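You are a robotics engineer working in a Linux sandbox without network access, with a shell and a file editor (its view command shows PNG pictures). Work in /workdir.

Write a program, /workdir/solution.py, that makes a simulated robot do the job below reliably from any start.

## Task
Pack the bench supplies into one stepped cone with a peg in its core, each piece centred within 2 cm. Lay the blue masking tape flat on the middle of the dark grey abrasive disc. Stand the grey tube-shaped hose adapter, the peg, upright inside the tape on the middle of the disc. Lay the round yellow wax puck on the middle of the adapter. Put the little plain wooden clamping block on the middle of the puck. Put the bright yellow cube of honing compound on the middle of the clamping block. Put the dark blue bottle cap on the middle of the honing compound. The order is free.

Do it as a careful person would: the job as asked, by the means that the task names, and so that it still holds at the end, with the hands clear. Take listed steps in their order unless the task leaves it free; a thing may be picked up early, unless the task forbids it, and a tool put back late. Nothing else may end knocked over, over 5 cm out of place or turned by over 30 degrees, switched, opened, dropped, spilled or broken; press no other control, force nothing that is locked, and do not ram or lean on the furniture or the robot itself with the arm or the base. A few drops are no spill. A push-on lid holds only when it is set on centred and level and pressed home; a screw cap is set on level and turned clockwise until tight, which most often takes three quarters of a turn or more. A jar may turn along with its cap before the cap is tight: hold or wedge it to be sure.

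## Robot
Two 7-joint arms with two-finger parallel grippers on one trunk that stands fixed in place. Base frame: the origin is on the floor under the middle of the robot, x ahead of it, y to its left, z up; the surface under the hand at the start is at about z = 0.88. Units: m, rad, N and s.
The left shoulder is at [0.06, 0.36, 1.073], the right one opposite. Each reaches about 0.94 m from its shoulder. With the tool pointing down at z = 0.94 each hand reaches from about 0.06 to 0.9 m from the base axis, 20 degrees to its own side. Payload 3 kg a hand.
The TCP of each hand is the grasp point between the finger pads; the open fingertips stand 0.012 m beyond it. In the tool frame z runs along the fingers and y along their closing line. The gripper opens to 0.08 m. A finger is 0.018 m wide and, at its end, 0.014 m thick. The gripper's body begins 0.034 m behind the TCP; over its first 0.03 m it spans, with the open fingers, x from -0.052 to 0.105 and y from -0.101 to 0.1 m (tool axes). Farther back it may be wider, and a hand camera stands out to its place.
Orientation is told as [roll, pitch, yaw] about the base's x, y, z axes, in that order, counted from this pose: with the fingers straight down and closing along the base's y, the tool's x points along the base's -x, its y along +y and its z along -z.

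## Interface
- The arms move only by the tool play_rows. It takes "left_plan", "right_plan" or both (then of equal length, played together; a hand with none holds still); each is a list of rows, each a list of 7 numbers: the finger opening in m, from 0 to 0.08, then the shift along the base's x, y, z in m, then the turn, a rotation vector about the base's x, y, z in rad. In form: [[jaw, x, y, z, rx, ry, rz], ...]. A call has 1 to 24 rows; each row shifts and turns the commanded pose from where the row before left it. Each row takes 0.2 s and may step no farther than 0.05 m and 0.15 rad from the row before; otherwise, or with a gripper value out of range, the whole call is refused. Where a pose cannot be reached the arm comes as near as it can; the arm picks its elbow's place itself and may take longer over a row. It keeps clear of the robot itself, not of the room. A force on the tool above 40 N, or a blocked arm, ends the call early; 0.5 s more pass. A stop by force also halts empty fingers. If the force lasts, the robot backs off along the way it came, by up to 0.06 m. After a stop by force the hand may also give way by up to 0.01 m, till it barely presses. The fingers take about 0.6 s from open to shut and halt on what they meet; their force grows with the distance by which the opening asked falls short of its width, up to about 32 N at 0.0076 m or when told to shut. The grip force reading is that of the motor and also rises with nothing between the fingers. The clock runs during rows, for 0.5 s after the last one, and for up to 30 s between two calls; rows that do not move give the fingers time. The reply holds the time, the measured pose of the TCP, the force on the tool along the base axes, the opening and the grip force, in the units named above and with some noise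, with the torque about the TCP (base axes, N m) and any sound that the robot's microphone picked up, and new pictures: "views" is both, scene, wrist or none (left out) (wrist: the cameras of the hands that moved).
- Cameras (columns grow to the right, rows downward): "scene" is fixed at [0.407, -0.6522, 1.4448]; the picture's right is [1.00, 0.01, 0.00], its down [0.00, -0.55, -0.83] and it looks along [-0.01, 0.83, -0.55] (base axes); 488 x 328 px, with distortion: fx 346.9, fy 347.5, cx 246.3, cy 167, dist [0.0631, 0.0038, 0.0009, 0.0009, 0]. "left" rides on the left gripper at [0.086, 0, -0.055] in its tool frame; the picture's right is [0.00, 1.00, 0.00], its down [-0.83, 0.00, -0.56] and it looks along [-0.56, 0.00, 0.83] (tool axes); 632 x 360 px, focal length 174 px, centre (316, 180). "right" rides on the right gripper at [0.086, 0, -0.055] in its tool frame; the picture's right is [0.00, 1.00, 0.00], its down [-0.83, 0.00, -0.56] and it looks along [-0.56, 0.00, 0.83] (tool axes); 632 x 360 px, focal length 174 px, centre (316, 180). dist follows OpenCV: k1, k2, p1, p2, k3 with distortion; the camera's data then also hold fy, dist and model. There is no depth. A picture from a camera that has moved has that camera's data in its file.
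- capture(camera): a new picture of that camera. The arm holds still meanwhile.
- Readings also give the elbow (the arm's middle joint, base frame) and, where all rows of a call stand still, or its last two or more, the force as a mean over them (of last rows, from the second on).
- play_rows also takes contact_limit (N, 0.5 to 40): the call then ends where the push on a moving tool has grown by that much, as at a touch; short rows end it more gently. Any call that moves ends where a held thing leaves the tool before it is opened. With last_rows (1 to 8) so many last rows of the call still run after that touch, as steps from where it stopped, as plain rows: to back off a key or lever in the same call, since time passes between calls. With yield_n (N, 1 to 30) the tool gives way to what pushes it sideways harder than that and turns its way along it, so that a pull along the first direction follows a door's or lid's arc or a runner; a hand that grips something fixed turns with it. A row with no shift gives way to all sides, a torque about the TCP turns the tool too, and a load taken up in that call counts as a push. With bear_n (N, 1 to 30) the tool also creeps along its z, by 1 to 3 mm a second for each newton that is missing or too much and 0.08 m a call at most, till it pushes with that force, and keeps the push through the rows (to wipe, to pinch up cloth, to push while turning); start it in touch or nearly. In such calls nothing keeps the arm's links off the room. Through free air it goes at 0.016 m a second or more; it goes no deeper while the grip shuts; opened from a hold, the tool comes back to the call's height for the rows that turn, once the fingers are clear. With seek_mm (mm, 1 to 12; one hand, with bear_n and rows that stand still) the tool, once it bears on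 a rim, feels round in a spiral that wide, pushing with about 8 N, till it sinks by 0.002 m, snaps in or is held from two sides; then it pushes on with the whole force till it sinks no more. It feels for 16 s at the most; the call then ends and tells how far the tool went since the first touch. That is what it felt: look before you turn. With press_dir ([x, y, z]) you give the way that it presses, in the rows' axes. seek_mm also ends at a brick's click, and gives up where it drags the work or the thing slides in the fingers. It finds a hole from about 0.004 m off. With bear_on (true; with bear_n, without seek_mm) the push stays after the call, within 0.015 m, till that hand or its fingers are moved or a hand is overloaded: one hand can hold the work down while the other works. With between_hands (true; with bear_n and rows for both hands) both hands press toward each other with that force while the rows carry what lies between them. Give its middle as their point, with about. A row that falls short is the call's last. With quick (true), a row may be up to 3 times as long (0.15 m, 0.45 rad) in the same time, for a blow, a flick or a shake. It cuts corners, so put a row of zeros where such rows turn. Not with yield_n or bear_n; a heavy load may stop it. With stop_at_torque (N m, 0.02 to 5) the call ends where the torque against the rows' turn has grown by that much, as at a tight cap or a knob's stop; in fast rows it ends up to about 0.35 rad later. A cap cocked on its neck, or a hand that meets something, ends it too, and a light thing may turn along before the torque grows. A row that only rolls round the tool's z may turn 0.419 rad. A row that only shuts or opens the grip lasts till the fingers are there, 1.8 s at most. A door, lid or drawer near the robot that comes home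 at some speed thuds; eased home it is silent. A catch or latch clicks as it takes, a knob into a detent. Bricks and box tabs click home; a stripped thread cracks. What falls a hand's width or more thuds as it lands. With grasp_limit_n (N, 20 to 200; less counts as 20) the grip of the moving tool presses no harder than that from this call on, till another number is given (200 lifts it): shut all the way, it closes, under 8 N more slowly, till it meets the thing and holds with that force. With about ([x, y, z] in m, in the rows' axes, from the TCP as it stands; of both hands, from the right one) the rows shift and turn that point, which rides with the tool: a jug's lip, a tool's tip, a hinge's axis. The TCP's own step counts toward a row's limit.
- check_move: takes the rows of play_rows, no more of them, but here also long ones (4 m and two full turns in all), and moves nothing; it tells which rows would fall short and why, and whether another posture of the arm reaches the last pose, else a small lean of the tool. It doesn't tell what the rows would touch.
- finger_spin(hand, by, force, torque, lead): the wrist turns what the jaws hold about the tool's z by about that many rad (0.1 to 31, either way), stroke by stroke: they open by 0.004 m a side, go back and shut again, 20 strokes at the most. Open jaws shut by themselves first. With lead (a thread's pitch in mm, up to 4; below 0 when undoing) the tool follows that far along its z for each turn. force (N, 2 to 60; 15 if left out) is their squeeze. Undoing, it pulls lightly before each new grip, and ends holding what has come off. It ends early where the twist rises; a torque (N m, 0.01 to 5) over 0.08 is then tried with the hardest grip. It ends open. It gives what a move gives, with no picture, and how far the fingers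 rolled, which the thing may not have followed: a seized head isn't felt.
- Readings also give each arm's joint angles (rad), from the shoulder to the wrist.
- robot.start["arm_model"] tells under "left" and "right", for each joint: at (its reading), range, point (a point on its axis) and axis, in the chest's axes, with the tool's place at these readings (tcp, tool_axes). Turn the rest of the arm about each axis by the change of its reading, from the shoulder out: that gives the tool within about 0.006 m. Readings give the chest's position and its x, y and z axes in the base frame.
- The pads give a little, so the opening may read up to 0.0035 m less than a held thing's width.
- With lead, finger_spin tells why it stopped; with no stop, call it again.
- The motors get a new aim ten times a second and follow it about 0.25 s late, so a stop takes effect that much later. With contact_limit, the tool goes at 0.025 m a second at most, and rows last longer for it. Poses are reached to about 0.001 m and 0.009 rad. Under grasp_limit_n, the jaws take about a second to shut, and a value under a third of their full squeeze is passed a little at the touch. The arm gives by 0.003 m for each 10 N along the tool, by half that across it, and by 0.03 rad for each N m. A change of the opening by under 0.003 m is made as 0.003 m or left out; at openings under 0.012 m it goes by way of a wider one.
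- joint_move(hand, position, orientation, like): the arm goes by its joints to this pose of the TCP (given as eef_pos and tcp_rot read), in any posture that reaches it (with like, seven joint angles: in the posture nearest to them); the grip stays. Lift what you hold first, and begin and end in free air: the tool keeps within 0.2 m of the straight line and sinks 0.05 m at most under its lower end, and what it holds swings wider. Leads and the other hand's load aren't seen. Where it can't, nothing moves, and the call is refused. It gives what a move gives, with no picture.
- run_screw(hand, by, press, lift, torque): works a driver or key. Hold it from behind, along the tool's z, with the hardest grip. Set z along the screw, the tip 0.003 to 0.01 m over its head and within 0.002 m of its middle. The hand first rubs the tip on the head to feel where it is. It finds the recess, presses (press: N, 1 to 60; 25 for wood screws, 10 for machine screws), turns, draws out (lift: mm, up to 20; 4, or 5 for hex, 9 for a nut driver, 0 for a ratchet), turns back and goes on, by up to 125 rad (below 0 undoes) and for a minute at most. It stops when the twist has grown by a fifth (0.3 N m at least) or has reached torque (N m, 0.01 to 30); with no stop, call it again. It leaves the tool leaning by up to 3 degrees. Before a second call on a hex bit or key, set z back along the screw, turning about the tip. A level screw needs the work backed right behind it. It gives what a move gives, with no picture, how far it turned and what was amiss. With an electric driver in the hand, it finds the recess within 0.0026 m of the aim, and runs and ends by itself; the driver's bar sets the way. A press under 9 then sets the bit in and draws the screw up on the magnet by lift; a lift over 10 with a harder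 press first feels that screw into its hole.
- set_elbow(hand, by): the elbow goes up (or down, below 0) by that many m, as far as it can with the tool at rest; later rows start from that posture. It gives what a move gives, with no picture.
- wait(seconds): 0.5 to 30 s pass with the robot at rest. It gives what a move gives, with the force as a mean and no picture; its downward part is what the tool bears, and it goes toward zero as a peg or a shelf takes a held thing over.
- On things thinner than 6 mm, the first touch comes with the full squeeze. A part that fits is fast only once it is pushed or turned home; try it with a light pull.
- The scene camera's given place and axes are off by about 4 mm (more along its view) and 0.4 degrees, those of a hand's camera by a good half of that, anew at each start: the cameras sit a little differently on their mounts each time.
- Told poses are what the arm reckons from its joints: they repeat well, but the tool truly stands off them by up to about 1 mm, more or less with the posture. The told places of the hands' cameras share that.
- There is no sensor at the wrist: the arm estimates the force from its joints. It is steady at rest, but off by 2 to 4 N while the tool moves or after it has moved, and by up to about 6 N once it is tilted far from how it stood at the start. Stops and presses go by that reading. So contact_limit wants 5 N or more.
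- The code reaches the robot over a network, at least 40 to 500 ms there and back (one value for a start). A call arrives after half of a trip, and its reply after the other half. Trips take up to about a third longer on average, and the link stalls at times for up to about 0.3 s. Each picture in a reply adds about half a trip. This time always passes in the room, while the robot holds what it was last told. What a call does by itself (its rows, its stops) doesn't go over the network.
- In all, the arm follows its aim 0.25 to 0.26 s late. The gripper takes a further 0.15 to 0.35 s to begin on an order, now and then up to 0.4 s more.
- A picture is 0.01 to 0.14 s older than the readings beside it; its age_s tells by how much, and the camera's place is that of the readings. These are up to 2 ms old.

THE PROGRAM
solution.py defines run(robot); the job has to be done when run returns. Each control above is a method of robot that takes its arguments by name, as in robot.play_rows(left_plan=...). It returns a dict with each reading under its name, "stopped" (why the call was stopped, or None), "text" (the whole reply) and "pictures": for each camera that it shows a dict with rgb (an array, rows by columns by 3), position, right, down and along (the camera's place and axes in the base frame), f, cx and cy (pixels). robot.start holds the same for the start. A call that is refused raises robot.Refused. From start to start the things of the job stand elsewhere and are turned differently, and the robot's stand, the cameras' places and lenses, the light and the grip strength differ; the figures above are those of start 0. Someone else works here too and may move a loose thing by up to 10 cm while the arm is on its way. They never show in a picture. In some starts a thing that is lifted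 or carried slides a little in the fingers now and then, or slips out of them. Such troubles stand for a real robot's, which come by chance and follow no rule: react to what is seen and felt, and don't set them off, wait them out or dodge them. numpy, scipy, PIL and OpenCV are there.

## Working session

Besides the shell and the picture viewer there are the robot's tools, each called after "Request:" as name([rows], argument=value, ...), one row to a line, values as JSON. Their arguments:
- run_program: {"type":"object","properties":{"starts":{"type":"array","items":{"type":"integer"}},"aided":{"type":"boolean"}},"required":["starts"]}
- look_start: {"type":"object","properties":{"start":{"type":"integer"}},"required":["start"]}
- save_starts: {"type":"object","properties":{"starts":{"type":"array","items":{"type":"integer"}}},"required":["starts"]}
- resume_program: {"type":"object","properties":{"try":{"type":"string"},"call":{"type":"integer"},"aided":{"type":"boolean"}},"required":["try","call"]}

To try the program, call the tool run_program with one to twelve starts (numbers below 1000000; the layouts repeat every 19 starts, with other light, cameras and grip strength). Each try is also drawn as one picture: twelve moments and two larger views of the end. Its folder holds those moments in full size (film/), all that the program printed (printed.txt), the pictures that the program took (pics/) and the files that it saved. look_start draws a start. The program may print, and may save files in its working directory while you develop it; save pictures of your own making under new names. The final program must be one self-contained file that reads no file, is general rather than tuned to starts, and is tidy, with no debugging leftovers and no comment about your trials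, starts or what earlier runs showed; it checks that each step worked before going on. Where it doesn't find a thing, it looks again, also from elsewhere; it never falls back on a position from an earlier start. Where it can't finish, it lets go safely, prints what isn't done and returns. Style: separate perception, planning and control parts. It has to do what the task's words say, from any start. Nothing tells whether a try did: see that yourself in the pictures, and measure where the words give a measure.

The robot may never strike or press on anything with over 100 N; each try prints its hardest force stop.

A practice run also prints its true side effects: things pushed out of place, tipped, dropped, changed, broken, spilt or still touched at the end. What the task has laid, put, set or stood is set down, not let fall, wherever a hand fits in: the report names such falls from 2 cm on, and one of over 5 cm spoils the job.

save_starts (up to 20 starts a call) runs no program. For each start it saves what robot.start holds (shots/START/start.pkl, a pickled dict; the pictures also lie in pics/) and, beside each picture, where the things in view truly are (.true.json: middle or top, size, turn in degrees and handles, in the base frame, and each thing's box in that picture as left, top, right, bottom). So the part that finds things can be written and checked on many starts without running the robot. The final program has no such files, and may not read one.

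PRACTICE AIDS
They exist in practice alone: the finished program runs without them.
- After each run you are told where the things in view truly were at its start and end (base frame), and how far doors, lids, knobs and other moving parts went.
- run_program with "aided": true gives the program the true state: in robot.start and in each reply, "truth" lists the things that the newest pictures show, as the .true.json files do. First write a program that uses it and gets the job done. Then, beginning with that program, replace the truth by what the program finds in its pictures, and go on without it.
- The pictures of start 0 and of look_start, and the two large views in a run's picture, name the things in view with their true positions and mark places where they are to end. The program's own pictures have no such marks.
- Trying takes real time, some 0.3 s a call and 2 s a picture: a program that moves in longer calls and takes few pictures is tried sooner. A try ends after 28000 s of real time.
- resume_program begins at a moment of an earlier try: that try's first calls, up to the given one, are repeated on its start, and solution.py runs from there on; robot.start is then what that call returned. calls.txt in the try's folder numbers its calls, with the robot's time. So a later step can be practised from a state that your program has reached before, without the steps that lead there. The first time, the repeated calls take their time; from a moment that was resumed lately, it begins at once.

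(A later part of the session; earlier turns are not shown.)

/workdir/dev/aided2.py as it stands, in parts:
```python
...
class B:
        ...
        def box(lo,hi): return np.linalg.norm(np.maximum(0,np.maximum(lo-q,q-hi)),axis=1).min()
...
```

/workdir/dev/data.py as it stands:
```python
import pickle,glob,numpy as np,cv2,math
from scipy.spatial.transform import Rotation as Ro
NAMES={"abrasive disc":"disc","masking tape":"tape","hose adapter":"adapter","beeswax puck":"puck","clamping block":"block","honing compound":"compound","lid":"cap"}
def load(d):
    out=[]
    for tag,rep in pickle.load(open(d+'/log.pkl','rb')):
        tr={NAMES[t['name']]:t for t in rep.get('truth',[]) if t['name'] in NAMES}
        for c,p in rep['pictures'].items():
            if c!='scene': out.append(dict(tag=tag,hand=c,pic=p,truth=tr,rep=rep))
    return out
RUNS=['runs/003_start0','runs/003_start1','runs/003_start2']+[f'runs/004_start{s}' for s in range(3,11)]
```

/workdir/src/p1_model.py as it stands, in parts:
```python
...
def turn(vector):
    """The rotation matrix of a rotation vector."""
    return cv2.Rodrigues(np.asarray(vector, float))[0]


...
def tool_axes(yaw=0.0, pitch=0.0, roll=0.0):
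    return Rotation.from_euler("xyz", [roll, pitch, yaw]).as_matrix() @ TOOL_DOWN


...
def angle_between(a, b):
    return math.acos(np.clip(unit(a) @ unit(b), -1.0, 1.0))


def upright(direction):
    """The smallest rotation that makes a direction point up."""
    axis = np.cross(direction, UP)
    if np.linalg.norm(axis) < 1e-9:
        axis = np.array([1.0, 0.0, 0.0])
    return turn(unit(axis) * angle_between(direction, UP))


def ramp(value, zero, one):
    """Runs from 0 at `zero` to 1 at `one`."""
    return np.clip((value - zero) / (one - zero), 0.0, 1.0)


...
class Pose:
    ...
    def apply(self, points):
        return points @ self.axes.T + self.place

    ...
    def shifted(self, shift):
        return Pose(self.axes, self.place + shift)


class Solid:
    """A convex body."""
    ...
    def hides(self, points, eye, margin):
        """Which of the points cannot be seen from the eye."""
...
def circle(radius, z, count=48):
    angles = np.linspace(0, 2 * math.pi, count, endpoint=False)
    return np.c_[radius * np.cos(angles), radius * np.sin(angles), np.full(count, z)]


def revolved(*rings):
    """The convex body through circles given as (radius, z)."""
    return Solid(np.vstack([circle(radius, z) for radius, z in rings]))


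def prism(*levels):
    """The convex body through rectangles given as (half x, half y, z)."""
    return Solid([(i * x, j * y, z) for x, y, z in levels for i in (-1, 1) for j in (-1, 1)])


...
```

View /workdir/dev/z1.png

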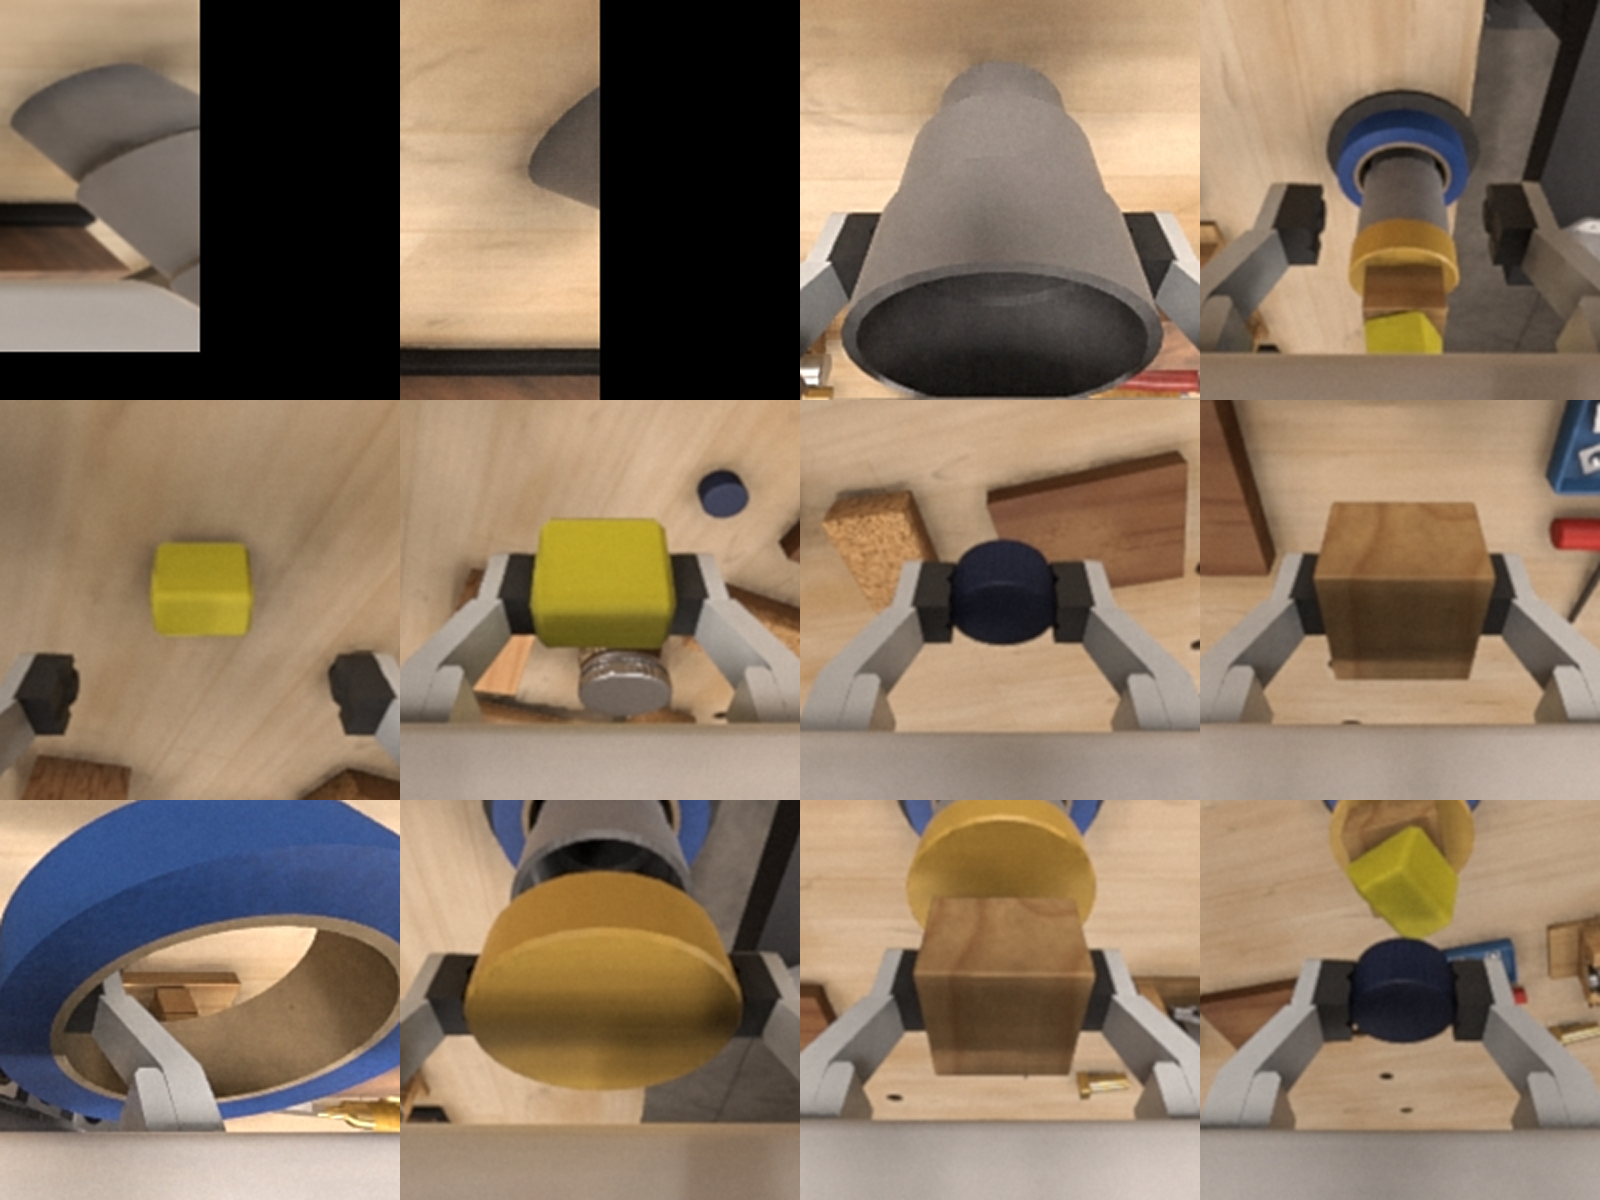

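```bash
cd /workdir; cat > src/p2_pieces.py <<'E'


# How much a colour looks like each material. Colours are given against the
# bench's wood: red = log(R/G), blue = log(B/G), light = log(G).

def like_grey(red, blue, light):
    return (ramp(blue, 0.05, 0.10) * ramp(blue, 0.32, 0.24)
            * ramp(red, -0.01, -0.04) * ramp(red, -0.24, -0.17))


def like_disc(red, blue, light):
    return like_grey(red, blue, light) * ramp(light, -0.2, -0.4) * ramp(light, -2.0, -1.5)


def like_adapter(red, blue, light):
    pale = like_grey(red, blue, light) * ramp(light, 0.25, 0.05)
    bore = ramp(light, -1.0, -1.4) * ramp(blue, 0.32, 0.24) * ramp(red - blue, 0.15, 0.0)
    return np.maximum(pale, bore)


def like_tape(red, blue, light):
    return ramp(blue, 0.25, 0.45) * ramp(red, -0.14, -0.28)


def like_cap(red, blue, light):
    return (ramp(blue, 0.17, 0.28) * ramp(red, -0.07, -0.12) * ramp(red, -0.40, -0.30)
            * ramp(light, -0.3, -0.55))


def warm_hue(red, blue):
    """About 0 for lemon yellow, 0.2 for wax, 0.4 for pale wood and 0.6 for dark wood."""
    return red / np.maximum(red - blue, 0.05)


def like_puck(red, blue, light):
    hue = warm_hue(red, blue)
    return ramp(red - blue, 0.22, 0.38) * ramp(hue, 0.02, 0.07) * ramp(hue, 0.32, 0.25)


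def like_block(red, blue, light):
    hue = warm_hue(red, blue)
    return ramp(red - blue, 0.10, 0.22) * ramp(hue, 0.21, 0.28) * ramp(hue, 0.60, 0.50)


def like_compound(red, blue, light):
    return ramp(red - blue, 0.30, 0.55) * ramp(warm_hue(red, blue), 0.09, 0.04)


def like_bench(red, blue, light):
    return (ramp(red - blue, 0.22, 0.14) * ramp(red - blue, -0.20, -0.13)
            * ramp(light, -0.9, -0.65))


@dataclass(eq=False)
class Piece:
    """A piece's frame lies in its middle, with z up as it is to be stacked."""
    name: str
    parts: list
    colour: object
    round: bool = True
    ups: tuple = ((0, 0, 1),)          # which of its directions may point up in the stack
    toppled: tuple = ()                # which others may point up when it lies about
    bore: float = 0.0                  # radius of the inner edge of a ring's colour
    hull: Solid = field(init=False)

    def __post_init__(self):
        self.hull = Solid(np.vstack([part.corners for part in self.parts]))
        self.height = np.ptp(self.hull.corners[:, 2])
        self.radius = np.linalg.norm(self.hull.corners[:, :2], axis=1).max()

    def foot(self, pose):
        return pose.apply(self.hull.corners)[:, 2].min()

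    def top(self, pose):
        return pose.apply(self.hull.corners)[:, 2].max()

    def resting(self, xy, up=UP, yaw=0.0, level=BENCH_Z):
        """Its pose when it rests at a level with one of its directions up."""
        axes = turn(UP * yaw) @ upright(np.asarray(up, float))
        pose = Pose(axes, np.array([xy[0], xy[1], 0.0]))
        return pose.shifted(UP * (level - self.foot(pose)))

    def tilt(self, pose):
        return min(angle_between(pose.axes @ np.array(up, float), UP) for up in self.ups)


EITHER_WAY = ((0, 0, 1), (0, 0, -1))
DISC = Piece("abrasive disc", [revolved((0.0685, -0.0043), (0.0685, 0.0043))], like_disc)
TAPE = Piece("masking tape", [revolved((0.056, -0.0125), (0.056, 0.0125))], like_tape,
             ups=EITHER_WAY, toppled=((1, 0, 0),), bore=0.041)
ADAPTER = Piece("hose adapter", [revolved((0.025, -0.045), (0.025, -0.015)),
                                 revolved((0.031, -0.015), (0.031, 0.015)),
                                 revolved((0.033, 0.015), (0.033, 0.045))], like_adapter,
                toppled=((1, 0, 0.07), (0, 0, -1)))
PUCK = Piece("wax puck", [revolved((0.036, -0.011), (0.036, 0.011))], like_puck,
             ups=EITHER_WAY, toppled=((1, 0, 0),))
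BLOCK = Piece("clamping block", [prism((0.024, 0.02, -0.013), (0.024, 0.02, 0.013))], like_block,
              round=False, ups=EITHER_WAY, toppled=((1, 0, 0), (0, 1, 0)))
COMPOUND = Piece("honing compound", [prism((0.0175, 0.0195, -0.013), (0.0175, 0.011, 0.013))],
                 like_compound, round=False, toppled=((0, -1, -0.33), (1, 0, 0), (0, 0, -1)))
CAP = Piece("bottle cap", [revolved((0.015, -0.008), (0.015, 0.008))], like_cap,
            ups=EITHER_WAY, toppled=((1, 0, 0),))
PIECES = (DISC, TAPE, ADAPTER, PUCK, BLOCK, COMPOUND, CAP)
SUPPORT = {TAPE: DISC, ADAPTER: DISC, PUCK: ADAPTER, BLOCK: PUCK, COMPOUND: BLOCK, CAP: COMPOUND}

FINGER_TIP = 0.012
FULL_OPENING = 0.08
PALM_SEEN = box((-0.028, 0.028), (-0.101, 0.101), (-0.06, -0.034))


def finger_solids(opening):
    """The fingertips and their shanks, in the tool's frame."""
    solids = []
    for side in (-1, 1):
        inner = side * opening / 2
        solids.append(box((-0.009, 0.009), (inner, inner + side * 0.014), (-0.01, FINGER_TIP)))
        solids.append(Solid([(x, inner + side * y, z) for x in (-0.011, 0.011)
                             for y, z in ((0.005, -0.008), (0.016, -0.008),
                                          (0.014, -0.036), (0.036, -0.036))]))
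    return solids
E
cat > src/p3_see.py <<'E'


# =============================================================================
# Perception
# =============================================================================

class Mount:
    """How a hand camera truly sits against its told place, in its own axes."""

    SPREAD = np.array([0.002, 0.002, 0.003, 0.004, 0.004, 0.004])

    def __init__(self):
        self.set(np.zeros(6))

    def set(self, error):
        self.error = np.array(error)
        self.offset = Pose(turn(error[3:]), self.error[:3])


class View:
    """One picture of a hand camera."""

    def __init__(self, picture, mount, tool, opening):
        self.mount, self.tool = mount, tool
        axes = np.array([picture["right"], picture["down"], picture["along"]], float).T
        self.told = Pose(Rotation.from_matrix(axes).as_matrix(), np.array(picture["position"]))
        self.focal = np.array([picture["f"], picture.get("fy", picture["f"])])
        self.centre = np.array([picture["cx"], picture["cy"]]) - 0.5
        self.rgb = cv2.GaussianBlur(np.asarray(picture["rgb"], np.float32), (0, 0), 0.6)
        self.size = np.array(self.rgb.shape[1::-1])
        self.gripper = [(solid, tool) for solid in finger_solids(opening) + [PALM_SEEN]]
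        self.open_field = self._open_field()
        self.colours = self._against_bench()
        self._likeness = {}

    @property
    def camera(self):
        return self.told @ self.mount.offset

    def project(self, points):
        """Pixels and depths of points."""
        local = self.camera.local(points)
        depth = local[..., 2]
        return local[..., :2] / np.maximum(depth, 1e-3)[..., None] * self.focal + self.centre, depth

    def contains(self, pixels, border=0):
        return ((pixels >= border) & (pixels <= self.size - 1 - border)).all(axis=-1)

    def likeness(self, colour):
        if colour not in self._likeness:
            self._likeness[colour] = colour(*self.colours).astype(np.float32)
        return self._likeness[colour]

    def _open_field(self):
        """1 where the gripper doesn't stand in the picture."""
        mask = np.ones(self.rgb.shape[:2], np.uint8)
        for solid, pose in self.gripper:
            pixels = self.project(pose.apply(solid.corners))[0].round().astype(np.int32)
            cv2.fillConvexPoly(mask, cv2.convexHull(pixels), 0)
        return cv2.erode(mask, np.ones((11, 11), np.uint8)).astype(np.float32)

    def _against_bench(self):
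        """The picture's colours, freed of exposure and cast by the bench's wood."""
        logs = np.log(self.rgb + 6)
        planes = [logs[..., 0] - logs[..., 1], logs[..., 2] - logs[..., 1], logs[..., 1]]
        red, blue, light = (plane[::3, ::3][self.open_field[::3, ::3] > 0] for plane in planes)
        wood = (red > 0.04) & (red < 0.28) & (blue < -0.08) & (blue > -0.33) & (light > 4.7)
        if wood.sum() < 200:
            return [plane - usual for plane, usual in zip(planes, (0.16, -0.2, 5.15))]
        return [plane - np.median(few[wood]) for plane, few in zip(planes, (red, blue, light))]


def sample(image, pixels):
    pixels = np.asarray(pixels, np.float32)
    return cv2.remap(image, pixels[..., 0], pixels[..., 1], cv2.INTER_LINEAR,
                     borderMode=cv2.BORDER_REPLICATE)


def along_polygon(points, pixels, spacing):
    """Evenly spaced points on a closed polygon, with its outward normals in the picture."""
    steps = np.roll(pixels, -1, axis=0) - pixels
    lengths = np.linalg.norm(steps, axis=1) + 1e-9
    ends = np.cumsum(lengths)
    count = int(np.clip(ends[-1] / spacing, 20, 70))
    at = (np.arange(count) + 0.5) * ends[-1] / count
    edge = np.searchsorted(ends, at)
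    share = 1 - (ends[edge] - at) / lengths[edge]
    on_edge = points[edge] + share[:, None] * (np.roll(points, -1, axis=0) - points)[edge]
    normals = steps[edge][:, ::-1] * (1, -1) / lengths[edge, None]
    outward = np.sign((normals * (pixels[edge] - pixels.mean(axis=0))).sum())
    return on_edge, normals * outward


def outline(piece, pose, view, others):
    """Points of a piece's outline in its frame, their normals, and the share in sight."""
    eye = view.camera.place
    points, normals = [], []
    for part in piece.parts:
        pixels, depth = view.project(pose.apply(part.corners))
        if depth.min() < 0.015:
            return np.zeros((0, 3)), np.zeros((0, 2)), 0.0
        order = cv2.convexHull(pixels.astype(np.float32), returnPoints=False)[:, 0]
        rim, rim_normals = along_polygon(part.corners[order], pixels[order], 3.0)
        keep = np.ones(len(rim), bool)
        for other in piece.parts:
            if other is not part:
                beyond = rim + 0.1 * (rim - pose.local(eye)) / np.linalg.norm(rim - pose.local(eye))
                keep &= ~other.hides(beyond, pose.local(eye), -1e-4)
        points.append(rim[keep])
        normals.append(rim_normals[keep])
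    if piece.bore and abs(pose.local(eye)[2]) > 0.3 * np.linalg.norm(pose.local(eye)):
        ring = circle(piece.bore, math.copysign(piece.height / 2, pose.local(eye)[2]))
        rim, rim_normals = along_polygon(ring, view.project(pose.apply(ring))[0], 3.0)
        points.append(rim)
        normals.append(-rim_normals)
    points, normals = np.vstack(points), np.vstack(normals)
    seen = in_sight(pose.apply(points), view, others)
    return points[seen], normals[seen], seen.mean()


def in_sight(points, view, others):
    eye = view.camera.place
    pixels, depth = view.project(points)
    seen = view.contains(pixels, 3) & (depth > 0.015)
    for solid, pose in view.gripper + others:
        if seen.any():
            seen[seen] = ~solid.hides(pose.local(points[seen]), pose.local(eye), 0.0015)
    return seen


@dataclass
class Edges:
    """Where a picture shows a piece's edge, across each point of its expected outline."""
    view: View
    points: np.ndarray
    normals: np.ndarray
    pixels: np.ndarray
    weights: np.ndarray
    share: float

    def misses(self, pose):
        return ((self.view.project(pose.apply(self.points))[0] - self.pixels) * self.normals).sum(1)


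def find_edges(piece, pose, view, others, reach):
    """Looks up to `reach` metres to either side of the outline for where its colour ends."""
    points, normals, share = outline(piece, pose, view, others)
    if len(points) < 6:
        return None
    pixels, depth = view.project(pose.apply(points))
    span = float(np.clip(reach * view.focal[0] / depth.mean(), 2.5, 22))
    offsets = np.arange(-math.ceil(span) - 4, math.ceil(span) + 4.1, 0.5)
    lines = pixels[:, None] + offsets[None, :, None] * normals[:, None]
    like = ndimage.uniform_filter1d(sample(view.likeness(piece.colour), lines), 3, axis=1)
    ending = np.clip(np.roll(like, 5, axis=1) - np.roll(like, -5, axis=1), 0, 1)
    colours = sample(view.rgb, lines)
    change = np.roll(colours, -1, axis=1) - np.roll(colours, 1, axis=1)
    contrast = np.roll(colours, -5, axis=1) - np.roll(colours, 5, axis=1)
    if piece is BLOCK:
        warmth = sample(view.colours[0] - view.colours[1], lines)
        steep = 120 * np.abs(np.roll(warmth, -1, axis=1) - np.roll(warmth, 1, axis=1))
        steep = steep + 0.3 * np.linalg.norm(change, axis=2)
    else:
        steep = np.linalg.norm(change, axis=2)
    score = ending * np.sqrt(steep) * np.exp(-0.5 * (offsets / span) ** 2) * (abs(offsets) <= span)
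    rows = np.arange(len(points))
    rough = np.clip(score.argmax(axis=1), 4, len(offsets) - 5)
    near = rough[:, None] + np.arange(-3, 4)
    pull = steep[rows[:, None], near]
    pull = np.clip(pull - 0.6 * pull.max(axis=1, keepdims=True), 0, None) + 1e-6
    found = (offsets[near] * pull).sum(axis=1) / pull.sum(axis=1)
    weights = ramp(ending[rows, rough], 0.15, 0.6) * (score.max(axis=1) > 0)
    return Edges(view, points, normals, pixels + found[:, None] * normals, weights, share)


@dataclass
class Sighting:
    pose: Pose
    match: float    # share of the outline in sight on which the pictures show its edge
    fill: float     # how much its face has its colour
    share: float    # share of the outline in sight in the best picture

    @property
    def quality(self):
        return self.match * ramp(self.fill, 0.0, 0.7) * ramp(self.share, 0.05, 0.3)


def freedom(slide, rise=0.0, yaw=0.0, lean=0.0):
    """The spread of a pose along and about the base's axes."""
    return np.diag([slide, slide, rise, lean, lean, yaw])


def fit(piece, start, views, spread, others=(), reaches=(0.012, 0.008, 0.004, 0.003)):
    """Shifts and turns a piece from a first guess till its outline lies on the pictures' edges.

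    The columns of `spread` are the likely ways of change, as shift and turn.
    """
    others, amounts, pose = list(others), np.zeros(6), start
    for reach in reaches:
        edges = [e for v in views if (e := find_edges(piece, pose, v, others, reach))]
        for blur in (4.0, 2.0, 1.0):
            normal, gradient = np.eye(6), -amounts
            for edge in edges:
                misses, slopes = edge.misses(pose), edge_slopes(edge, pose) @ spread
                scale = max(0.7, blur * 100 * reach)
                weights = edge.weights / (1 + (misses / scale) ** 2) ** 2
                normal = normal + slopes.T @ (slopes * weights[:, None])
                gradient = gradient - slopes.T @ (misses * weights)
            amounts = amounts + np.linalg.solve(normal, gradient)
            change = spread @ amounts
            pose = Pose(turn(change[3:]) @ start.axes, start.place + change[:3])
    return judge(piece, pose, views, others)


def edge_slopes(edge, pose):
    """How the outline moves across itself, in pixels, as the piece shifts and turns."""
    camera, arms = edge.view.camera, edge.points @ pose.axes.T
    local = camera.local(arms + pose.place)
    across = edge.normals * edge.view.focal / local[:, 2:]
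    by_shift = np.c_[across, -(across * local[:, :2]).sum(1) / local[:, 2]] @ camera.axes.T
    return np.c_[by_shift, np.cross(arms, by_shift)]


def judge(piece, pose, views, others=()):
    """How well the pictures bear out a pose."""
    hits, total, fills, share = 0.0, 0, [], 0.0
    for view in views:
        edge = find_edges(piece, pose, view, list(others), 0.004)
        if edge is None:
            continue
        pixels, depth = view.project(pose.apply(edge.points))
        slack = 0.9 + 0.0008 * view.focal[0] / depth.mean()
        hits += (edge.weights * ramp(np.abs(edge.misses(pose)), 1.5 * slack, 0.7 * slack)).sum()
        total += len(pixels)
        share = max(share, edge.share)
        inward = np.array([0.003, 0.006, 0.009]) * view.focal[0] / depth.mean()
        inner = pixels[:, None] - inward[None, :, None] * edge.normals[:, None]
        fills.append(sample(view.likeness(piece.colour), inner).ravel())
    if not total:
        return Sighting(pose, 0.0, 0.0, 0.0)
    return Sighting(pose, hits / total, float(np.concatenate(fills).mean()), share)


def calibrate(mounts, views, poses):
    """Refines the cameras' mounts and the places of the pieces on the bench together."""
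    pieces = list(poses)

    def unpack(values):
        for k, mount in enumerate(mounts):
            mount.set(values[6 * k:6 * k + 6] * Mount.SPREAD)
        changes = values[6 * len(mounts):].reshape(-1, 3) * (0.01, 0.01, 0.3)
        return {piece: Pose(turn(UP * yaw) @ poses[piece].axes, poses[piece].place + (x, y, 0))
                for piece, (x, y, yaw) in zip(pieces, changes)}

    def misses(values, edges):
        moved = unpack(values)
        return np.concatenate([3 * values] + [e.weights * e.misses(moved[p]) for p, e in edges])

    values = np.concatenate([m.error / Mount.SPREAD for m in mounts] + [np.zeros(3 * len(pieces))])
    for reach in (0.008, 0.004):
        moved = unpack(values)
        edges = [(piece, edge) for piece in pieces for view in views
                 if (edge := find_edges(piece, moved[piece], view, solids(moved, piece), reach))
                 and edge.weights.mean() > 0.5]
        values = least_squares(misses, values, args=(edges,), loss="soft_l1", f_scale=0.7,
                               max_nfev=12).x
    return unpack(values)


def solids(poses, leave_out=None):
    """The bodies of the pieces whose poses are known."""
    return [(part, pose) for piece, pose in poses.items() if piece is not leave_out
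            for part in piece.parts]
E
cat > dev/lib.py <<'E'
import sys,glob,time
sys.path.insert(0,'/workdir/dev')
from data import *
import types
def build(parts=None):
    src=''.join(open(f).read() for f in sorted(glob.glob('/workdir/src/p[0-9]*.py')))
    return src
sol=types.ModuleType('sol'); sys.modules['sol']=sol
open('/tmp/sol_all.py','w').write(build())
exec(compile(build(),'/tmp/sol_all.py','exec'),sol.__dict__)
globals().update({k:v for k,v in sol.__dict__.items() if not k.startswith('__')})
KEY=dict(zip(['disc','tape','adapter','puck','block','compound','cap'],PIECES))
SHORT={v:k for k,v in KEY.items()}
def views_of(d):
    mounts={h:Mount() for h in HANDS}; out=[]
    for v in load(d):
        h=v['hand']; r=v['rep']; e=r[h+'_tcp_rot']
        w=View(v['pic'],mounts[h],Pose(tool_axes(e[2],e[1],e[0]),np.array(r[h+'_eef_pos'])),r[h+'_opening'])
        w.tag=v['tag']; w.hand=h; w.truth=v['truth']; out.append(w)
    return mounts,out
def true_pose(t,piece=None):
    p=Pose(turn(UP*math.radians(t['yaw'])),np.array(t['centre'],float))
    if piece is not None and abs(t['foot_top_z'][0]-.88)<.0006: p=p.shifted(UP*(.88-piece.foot(p)))
    return p
def draw(view,items,k=3,w=70,others=()):
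    im=cv2.resize(np.clip(view.rgb[...,::-1],0,255).astype(np.uint8),None,fx=k,fy=k,interpolation=cv2.INTER_CUBIC)
    for piece,pose in items:
        e=find_edges(piece,pose,view,list(others),.004)
        if e is None: continue
        for a,b,wt in zip(view.project(pose.apply(e.points))[0],e.pixels,e.weights):
            cv2.circle(im,tuple(((a+.5)*k).astype(int)),1,(0,0,255),-1)
            if wt>.3: cv2.circle(im,tuple(((b+.5)*k).astype(int)),1,(0,255,0),-1)
    if w is None: return im
    x,y=((np.clip(view.project(items[0][1].place)[0],0,view.size))*k).astype(int); W=w*k
    return cv2.copyMakeBorder(im,W,W,W,W,0)[y:y+2*W,x:x+2*W]
def sheet(tiles,n,path):
    tiles=list(tiles)
    while len(tiles)%n: tiles.append(tiles[0]*0)
    cv2.imwrite(path,np.vstack([np.hstack(tiles[i:i+n]) for i in range(0,len(tiles),n)]))
E
cat > /tmp/t1.py <<'E'
import sys; sys.path.insert(0,'dev')
from lib import *
np.set_printoptions(precision=2,suppress=True,linewidth=200)
for d in RUNS:
    mounts,V=views_of(d); S=[v for v in V if v.tag=='survey']
    tr={}
    for v in S: tr.update(v.truth)
    poses={KEY[n]:true_pose(t,KEY[n]) for n,t in tr.items()}
    t0=time.time(); P=calibrate(list(mounts.values()),S,poses)
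    print(d,'%.1fs'%(time.time()-t0),*[m.error*1000 for m in mounts.values()])
    print('   ',' '.join(f"{SHORT[p]} {(P[p].place-poses[p].place)[:2]*1000} q{judge(p,P[p],S,solids(P,p)).match:.2f}" for p in PIECES))
E
python3 /tmp/t1.py
```

```text
runs/003_start0 1.9s [-1.6   0.91 -6.74 -1.37  1.31  3.87] [ 0.76  0.39 -5.97  0.33 -3.88  0.45]
    disc [-0.49  0.08] q1.00 tape [-0.36 -0.24] q1.00 adapter [-0.78 -0.56] q0.70 puck [-0.48  0.09] q0.81 block [-0.4  0.1] q0.95 compound [-0.55  0.89] q0.79 cap [-0.44  0.16] q0.90
runs/003_start1 1.8s [ 1.61  2.02 -1.97 -2.07  1.8  -1.44] [ 1.32  1.34 -0.28  2.61 -5.33 -0.62]
    disc [-0.56  0.6 ] q0.98 tape [-0.61  0.33] q0.98 adapter [-0.96 -1.56] q0.68 puck [-0.35  0.29] q0.85 block [-0.21  0.13] q0.95 compound [-1.23  0.59] q0.79 cap [-0.35  0.3 ] q0.94
runs/003_start2 1.4s [-0.1  -2.    1.1  -4.9   2.41  0.87] [-2.28 -0.95 -0.87 -3.58  3.86 -0.36]
    disc [-0.39  0.41] q1.00 tape [-0.5   0.23] q0.98 adapter [-0.37 -0.97] q0.83 puck [-0.19  0.56] q0.94 block [0.02 0.39] q0.95 compound [0.14 0.59] q0.70 cap [0.01 0.47] q0.94
runs/004_start3 1.8s [-1.04  1.39 -1.41 -2.09  4.95  3.7 ] [-0.72 -0.46  0.69  0.26 -1.36  2.27]
    disc [-0.25  0.1 ] q0.99 tape [-0.02  0.23] q0.98 adapter [-0.05 -0.23] q0.73 puck [-0.27  0.44] q0.96 block [-0.2   0.42] q0.97 compound [-0.88  1.3 ] q0.76 cap [-0.11  0.51] q0.95
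runs/004_start4 1.7s [ 1.95  1.59 -2.27  3.34  2.4  -1.81] [ 2.29  0.1  -2.96 -0.13  3.01 -2.33]
    disc [0.52 0.17] q1.00 tape [0.44 0.27] q0.98 adapter [ 0.58 -1.02] q0.77 puck [ 0.44 -0.25] q0.88 block [ 0.73 -0.53] q0.98 compound [-0.74 -0.52] q0.77 cap [ 0.78 -0.21] q0.91
runs/004_start5 1.8s [-1.54  0.39 -2.51 -3.54  3.06 -0.07] [-2.15 -0.88  0.77  2.47 -0.8   2.86]
    disc [ 0.21 -0.25] q1.00 tape [ 0.13 -0.01] q0.98 adapter [0.5  0.24] q0.80 puck [0.22 0.08] q0.93 block [ 0.29 -0.05] q0.98 compound [ 1.09 -0.39] q0.85 cap [ 0.28 -0.12] q0.98
runs/004_start6 1.2s [-0.25  1.24 -1.8  -3.44  4.55  2.88] [-1.43 -0.13 -3.35  3.78  1.05  3.14]
    disc [ 0.51 -0.5 ] q0.99 tape [ 0.51 -0.39] q1.00 adapter [ 0.74 -2.78] q0.60 puck [ 0.53 -0.63] q0.94 block [ 2.17 -1.5 ] q0.92 compound [-1.25 -1.07] q0.76 cap [ 0.73 -0.94] q0.96
runs/004_start7 1.8s [-0.18  0.72 -1.79  4.83 -4.55 -0.7 ] [ 0.81  2.65  3.71  5.22 -0.47 -3.  ]
    disc [-0.13  0.53] q0.95 tape [-0.21  1.23] q0.99 adapter [-0.27 -0.21] q0.85 puck [-0.2   0.26] q0.89 block [-0.05  0.19] q0.95 compound [ 0.42 -0.01] q0.78 cap [0.03 0.29] q0.92
runs/004_start8 1.4s [-0.61  1.26 -1.78 -2.56  1.26  4.68] [-0.29 -0.16 -4.95 -1.92 -1.77  0.74]
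    disc [ 0.28 -0.36] q0.89 tape [ 0.78 -0.01] q1.00 adapter [ 1.   -1.37] q0.73 puck [ 0.2  -0.03] q0.82 block [ 0.39 -0.1 ] q0.97 compound [-0.14  0.78] q0.73 cap [-0.01 -0.14] q0.91
runs/004_start9 1.7s [-1.22  0.69 -3.94  1.23 -2.17  1.51] [-1.87 -0.76  3.32 -2.3  -0.48  1.  ]
    disc [-0.94 -1.32] q0.99 tape [-0.82 -1.22] q0.98 adapter [-0.4  -2.67] q0.73 puck [-0.9  -1.02] q0.94 block [-0.66 -1.31] q0.98 compound [-0.51 -1.32] q0.77 cap [-0.76 -1.04] q0.97
runs/004_start10 1.9s [ 0.37 -0.07 -2.47  2.85 -3.03 -1.07] [ 0.09  2.08  7.11  3.18 -3.18  2.07]
    disc [-0.07 -0.28] q0.99 tape [ 0.04 -0.37] q0.98 adapter [ 0.83 -2.23] q0.86 puck [-0.09 -0.09] q0.95 block [-0.14 -0.11] q0.95 compound [0.4  0.15] q0.76 cap [ 0.09 -0.13] q0.96
```

```bash
cd /workdir; cat >> dev/lib.py <<'E'
def calibrated(d):
    mounts,V=views_of(d); S=[v for v in V if v.tag=='survey']
    tr={}
    for v in S: tr.update(v.truth)
    poses={KEY[n]:true_pose(t,KEY[n]) for n,t in tr.items()}
    P=calibrate(list(mounts.values()),S,poses)
    return V,P,tr
E
cat > /tmp/t2.py <<'E'
import sys; sys.path.insert(0,'dev')
from lib import *
np.set_printoptions(precision=2,suppress=True,linewidth=200)
D=[calibrated(d) for d in [RUNS[i] for i in (0,3,5,7,8)]]
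def mk(n,p):
    p=np.array(p)/1000
    if n=='adapter': return Piece(n,[revolved((p[0],-.045),(p[5],p[3])),revolved((p[1],p[3]),(p[6],p[4])),revolved((p[2],p[4]),(p[7],.045))],like_adapter)
    if n=='compound': return Piece(n,[prism((p[0],p[1],-.013),(p[4],p[5],-.011),(p[4],p[6],.011),(p[2],p[3],.013))],like_compound,round=False)
    if n=='puck': return Piece(n,[revolved((p[0],-.011),(p[2],-.009),(p[2],.009),(p[1],.011))],like_puck)
    if n=='cap': return Piece(n,[revolved((p[0],-.008),(p[2],.006),(p[1],.008))],like_cap)
    if n=='tape': return Piece(n,[revolved((p[0],-.0125),(p[1],.0125))],like_tape,bore=p[2])
    if n=='block': return Piece(n,[prism((p[0],p[1],-.013),(p[2],p[3],.013))],like_block,round=False)
    if n=='disc': return Piece(n,[revolved((p[0],-.0043),(p[1],.0043))],like_disc)
for n,p in [('adapter',[25,31,33,-15,15,25,31,33]),('compound',[16.5,18.5,16.5,10,17.5,19,11]),('puck',[35,35,36]),('cap',[15,14.5,15]),('tape',[56,56,41]),('block',[24,20,24,20]),('disc',[68.5,68.5])]:
    sets=[]
    for V,P,tr in D:
        W=[v for v in V if n in v.truth and v.truth[n]['centre']==tr[n]['centre'] and v.tag.startswith(('survey','high','pre')) and np.linalg.norm(v.camera.place-P[KEY[n]].place)<.3]
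        sets.append([W,P[KEY[n]],solids(P,KEY[n])])
    def cost(p):
        pc=mk(n,p); m=[]
        for W,pose,o in sets:
            for v in W:
                e=find_edges(pc,pose,v,o,.004)
                if e: m.append(np.minimum(abs(e.misses(pose)),2)[e.weights>.5])
        return np.concatenate(m).mean()
    p=np.array(p,float); c0=cost(p)
    for step in (1.5,.7,.35):
        for s in sets: s[1]=fit(mk(n,p),s[1],s[0],freedom(.01,0,.2),s[2]).pose
        c=cost(p)
        for i in range(len(p)):
            for sg in (1,-1):
                for _ in range(4):
                    q=p.copy(); q[i]+=sg*step; cq=cost(q)
                    if cq<c-1e-4: p,c=q,cq
                    else: break
    print(n,p,round(c0,3),round(c,3),[len(s[0]) for s in sets],flush=True)
E
time python3 /tmp/t2.py
```

```text
adapter [ 25.7   31.35  33.35 -11.3   18.    31.35  32.05  33.7 ] 1.232 0.77 [2, 5, 5, 4, 5]
compound [14.65 17.7  14.2   9.9  17.5  19.    8.1 ] 1.003 0.695 [7, 14, 7, 7, 7]
puck [35.35 35.   35.65] 0.659 0.361 [2, 4, 2, 2, 3]
cap [14.3  14.15 15.  ] 0.596 0.385 [8, 16, 8, 8, 9]
tape [56.   56.   41.35] 0.382 0.251 [1, 2, 3, 3, 3]
block [23.3  20.   23.65 19.65] 0.663 0.469 [2, 2, 4, 5, 4]
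disc [68.85 69.2 ] 0.744 0.583 [11, 13, 8, 7, 8]
real	0m32.185s
user	0m34.786s
sys	0m3.307s
```

```bash
cd /workdir; cat > /tmp/t3.py <<'E'
import sys; sys.path.insert(0,'dev')
from lib import *
tiles=[]
# radius profile of the adapter from the calibrated views
prof=[]
for i in (0,1,3,5,7,8,9):
    V,P,tr=calibrated(RUNS[i])
    W=[v for v in V if 'adapter' in v.truth and v.truth['adapter']['centre']==tr['adapter']['centre'] and v.hand=='left' and v.tag.startswith(('survey','high','pre'))]
    pose=fit(ADAPTER,P[ADAPTER],W,freedom(.01),solids(P,ADAPTER)).pose
    for v in W:
        d=pose.place-v.camera.place
        if np.hypot(*d[:2])<.13 or np.linalg.norm(d)>.36 or not in_sight(pose.apply(ADAPTER.hull.corners),v,[]).all(): continue
        if len(tiles)<8: tiles.append(draw(v,[(ADAPTER,pose)],k=4,w=55))
    if i in (5,8):
        for tag in ('pre honing compound','high honing compound'):
            v=[v for v in V if v.tag==tag][-1]; s=fit(COMPOUND,P[COMPOUND],[v],freedom(.01,0,.2)); prof.append(draw(v,[(COMPOUND,s.pose)],k=8,w=55)[220:660,220:660])
sheet(tiles+prof,4,'dev/z2.png')
E
python3 /tmp/t3.py
```

```text
(no output)
```

View /workdir/dev/z2.png

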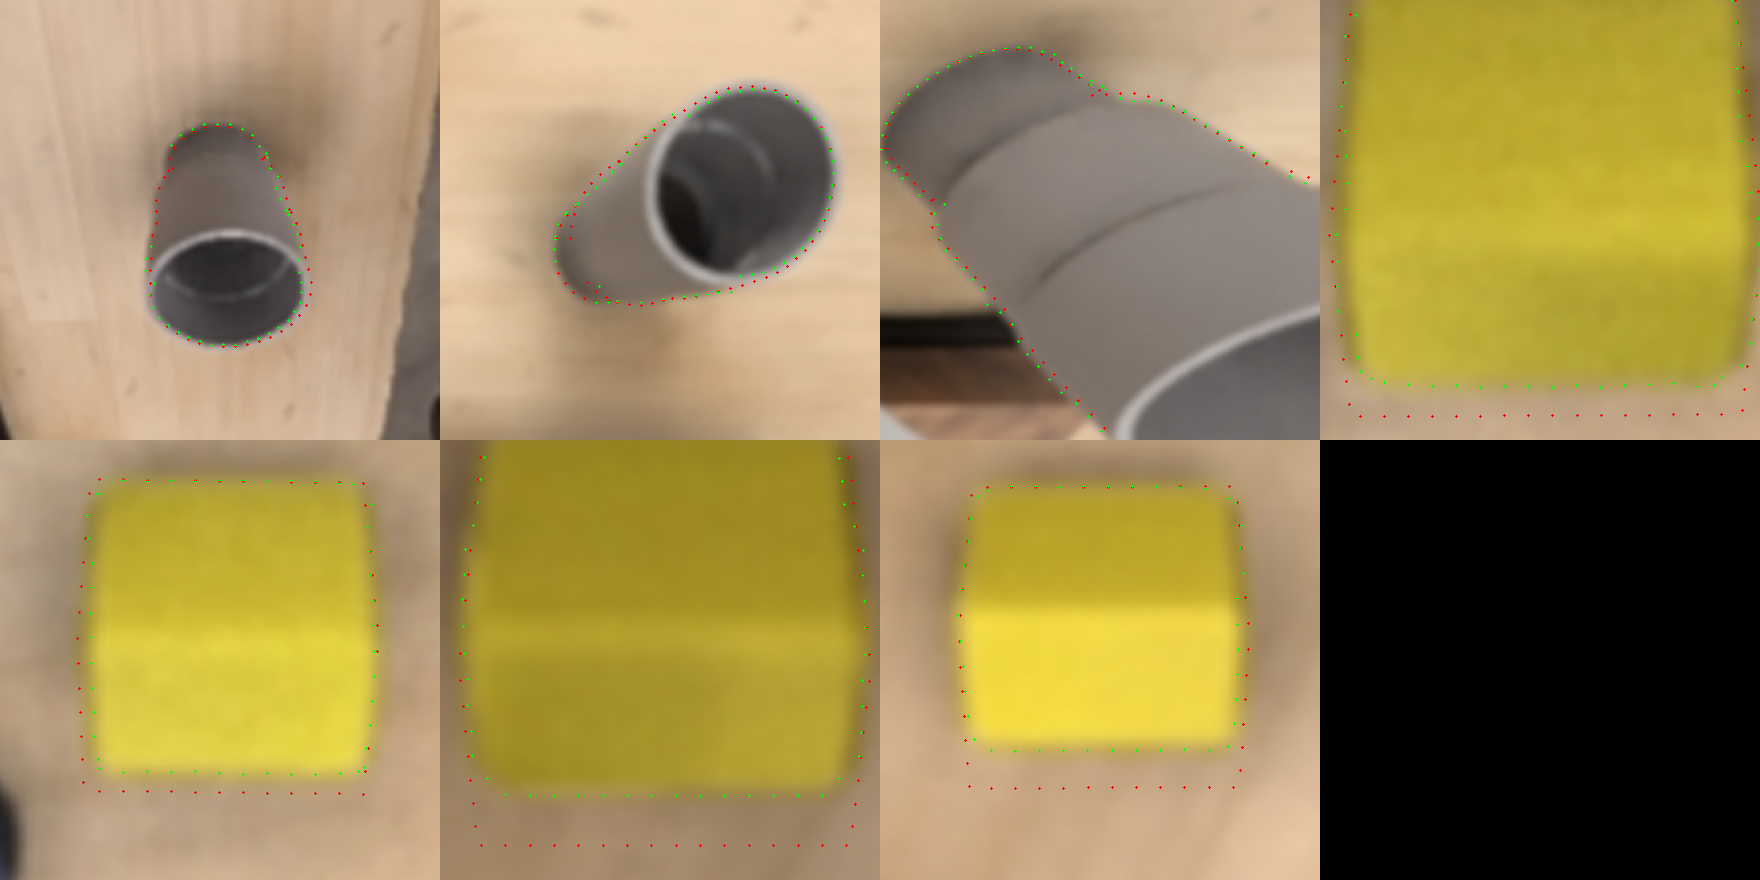

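```bash
cd /workdir; cat > /tmp/t4.py <<'E'
import sys; sys.path.insert(0,'dev')
from lib import *
g=np.arange(-.026,.0261,.0005)
A,B=np.meshgrid(g,g[::-1])
pl=[np.dstack([0*A,A,B]),np.dstack([A,0*A,B]),np.dstack([A,B,0*A-.011]),np.dstack([A,B,0*A+.011])]
acc=[[] for _ in pl]; tiles=[]
for d in RUNS:
    V,P,tr=calibrated(d)
    for v in V:
        t=v.truth.get('compound')
        if not t or t['tilt']>1: continue
        pose=true_pose(t); dist=np.linalg.norm(v.camera.place-pose.place)
        if dist>.27 or t['centre'][2]>1.03 or not in_sight(pose.apply(COMPOUND.hull.corners*1.3),v,[]).all(): continue
        for a,p in zip(acc,pl): a.append(sample(v.likeness(like_compound),v.project(pose.apply(p))[0]))
        e=pose.local(v.camera.place); e/=np.linalg.norm(e)
        if abs(e[0])>.7 and dist<.2: tiles.append(draw(v,[(DISC,pose.shifted(UP*0))][:1],k=5,w=36) if 0 else cv2.resize(cv2.getRectSubPix(v.rgb.astype(np.uint8),(90,90),tuple(v.project(pose.place)[0]))[...,::-1],(315,315),interpolation=cv2.INTER_CUBIC))
print(len(acc[0]),len(tiles))
T=[]
for a in acc:
    m=np.percentile(a,6,axis=0); im=cv2.cvtColor(cv2.resize((m*255).astype(np.uint8),(315,315),interpolation=cv2.INTER_NEAREST),cv2.COLOR_GRAY2BGR)
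    for k in range(-2,3): im[157+k*60,:]=(0,0,255); im[:,157+k*60]=(0,0,255)
    T.append(im)
m=np.percentile(acc[0],6,axis=0)>.5
for r in range(20,85,4):
    if m[r].any(): print(round(g[::-1][r]*1000,1),round(g[m[r]].min()*1000,1),round(g[m[r]].max()*1000,1))
sheet(T+tiles[:4],4,'dev/z2.png')
E
python3 /tmp/t4.py
```

```text
59 3
16.0 -2.5 5.0
14.0 -4.5 7.5
12.0 -6.5 10.0
10.0 -7.5 11.5
8.0 -9.5 13.0
6.0 -11.5 14.5
4.0 -12.5 15.5
2.0 -13.5 16.5
0.0 -14.5 17.5
-2.0 -15.5 18.5
-4.0 -17.0 18.5
-6.0 -18.0 18.0
-8.0 -18.5 18.0
-10.0 -18.0 18.0
-12.0 -17.0 17.5
-14.0 -16.0 16.5
-16.0 -15.0 15.5
```

View /workdir/dev/z2.png

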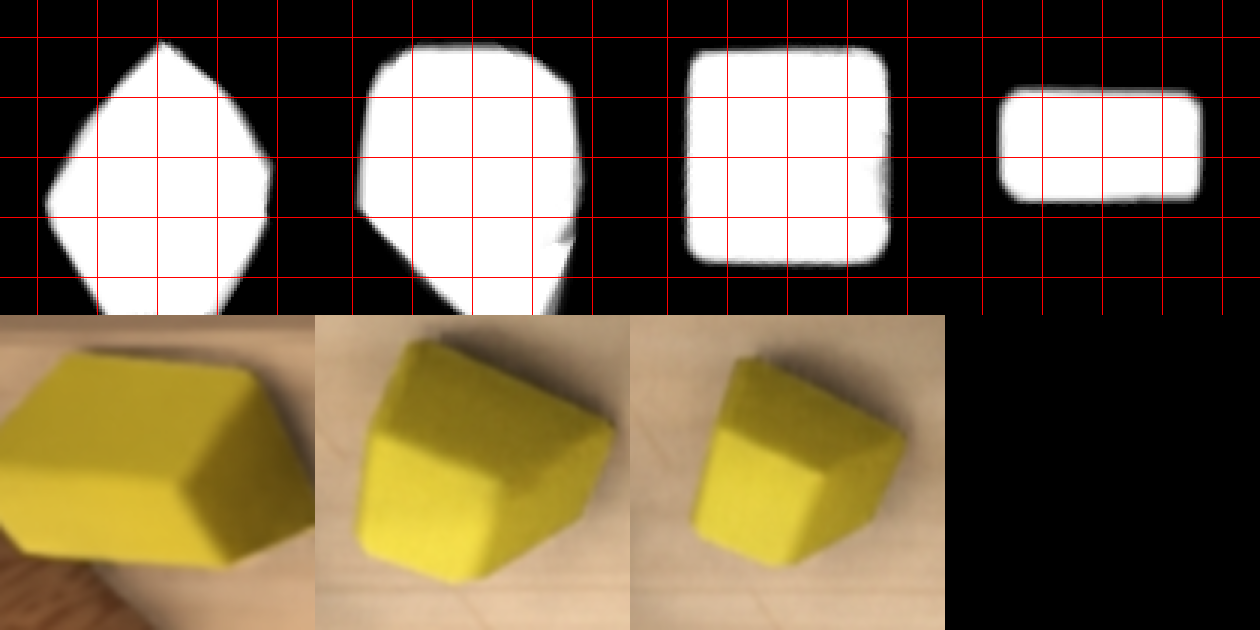

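```bash
cd /workdir; python3 - <<'E'
import re
s=open('src/p3_see.py').read()
a=s.index('    colours = sample(view.rgb, lines)'); b=s.index('    score = ending')
s=s[:a]+'''    colours = sample(view.edge_colours, lines)
    steep = np.linalg.norm(np.roll(colours, -1, axis=1) - np.roll(colours, 1, axis=1), axis=2)
'''+s[b:]
s=s.replace('''        self._likeness = {}
''','''        self.edge_colours = self.rgb @ self.EDGE_MIX
        self._likeness = {}
''')
s=s.replace('''    """One picture of a hand camera."""
''','''    """One picture of a hand camera."""

    # Edges are told mainly by hue, since shadows and highlights shift those of brightness.
    EDGE_MIX = np.array([[1.0, 0.0, 0.04], [-1.1, -0.9, 0.04], [0.0, 1.0, 0.04]], np.float32)
''')
open('src/p3_see.py','w').write(s)
s=open('/tmp/t2.py').read()
s=s.replace("prism((p[0],p[1],-.013),(p[4],p[5],-.011),(p[4],p[6],.011),(p[2],p[3],.013))","Solid(np.vstack([prism((p[0],p[1],-.013),(p[4],p[5],-.0105)).corners,prism((p[4],p[6],.011),(p[2],p[3],.013)).corners+(0,p[7],0)]))")
s=s.replace("[16.5,18.5,16.5,10,17.5,19,11]","[16,17,16,7.5,17,18,9,1.5]").replace("[25,31,33,-15,15,25,31,33]","[25,31,33,-15,15,26,31,33]")
open('/tmp/t2.py','w').write(s)
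E
time python3 /tmp/t2.py
```

```text
adapter [ 26.5   31.    33.   -13.85  16.85  29.7   32.15  33.7 ] 1.031 0.515 [2, 5, 5, 4, 5]
compound [16.   17.35 11.5   7.15 17.   18.7   9.7   1.85] 0.866 0.575 [7, 14, 7, 7, 7]
puck [35.35 33.85 36.  ] 0.574 0.281 [2, 4, 2, 2, 3]
cap [13.85 13.35 14.3 ] 1.156 0.458 [8, 16, 8, 8, 9]
tape [55.65 55.65 41.  ] 0.471 0.323 [1, 2, 3, 3, 3]
block [24.   19.65 22.85 19.65] 0.746 0.521 [2, 2, 4, 5, 4]
disc [68.5  68.85] 0.768 0.667 [11, 13, 8, 7, 8]
real	0m30.440s
user	0m32.087s
sys	0m3.778s
```

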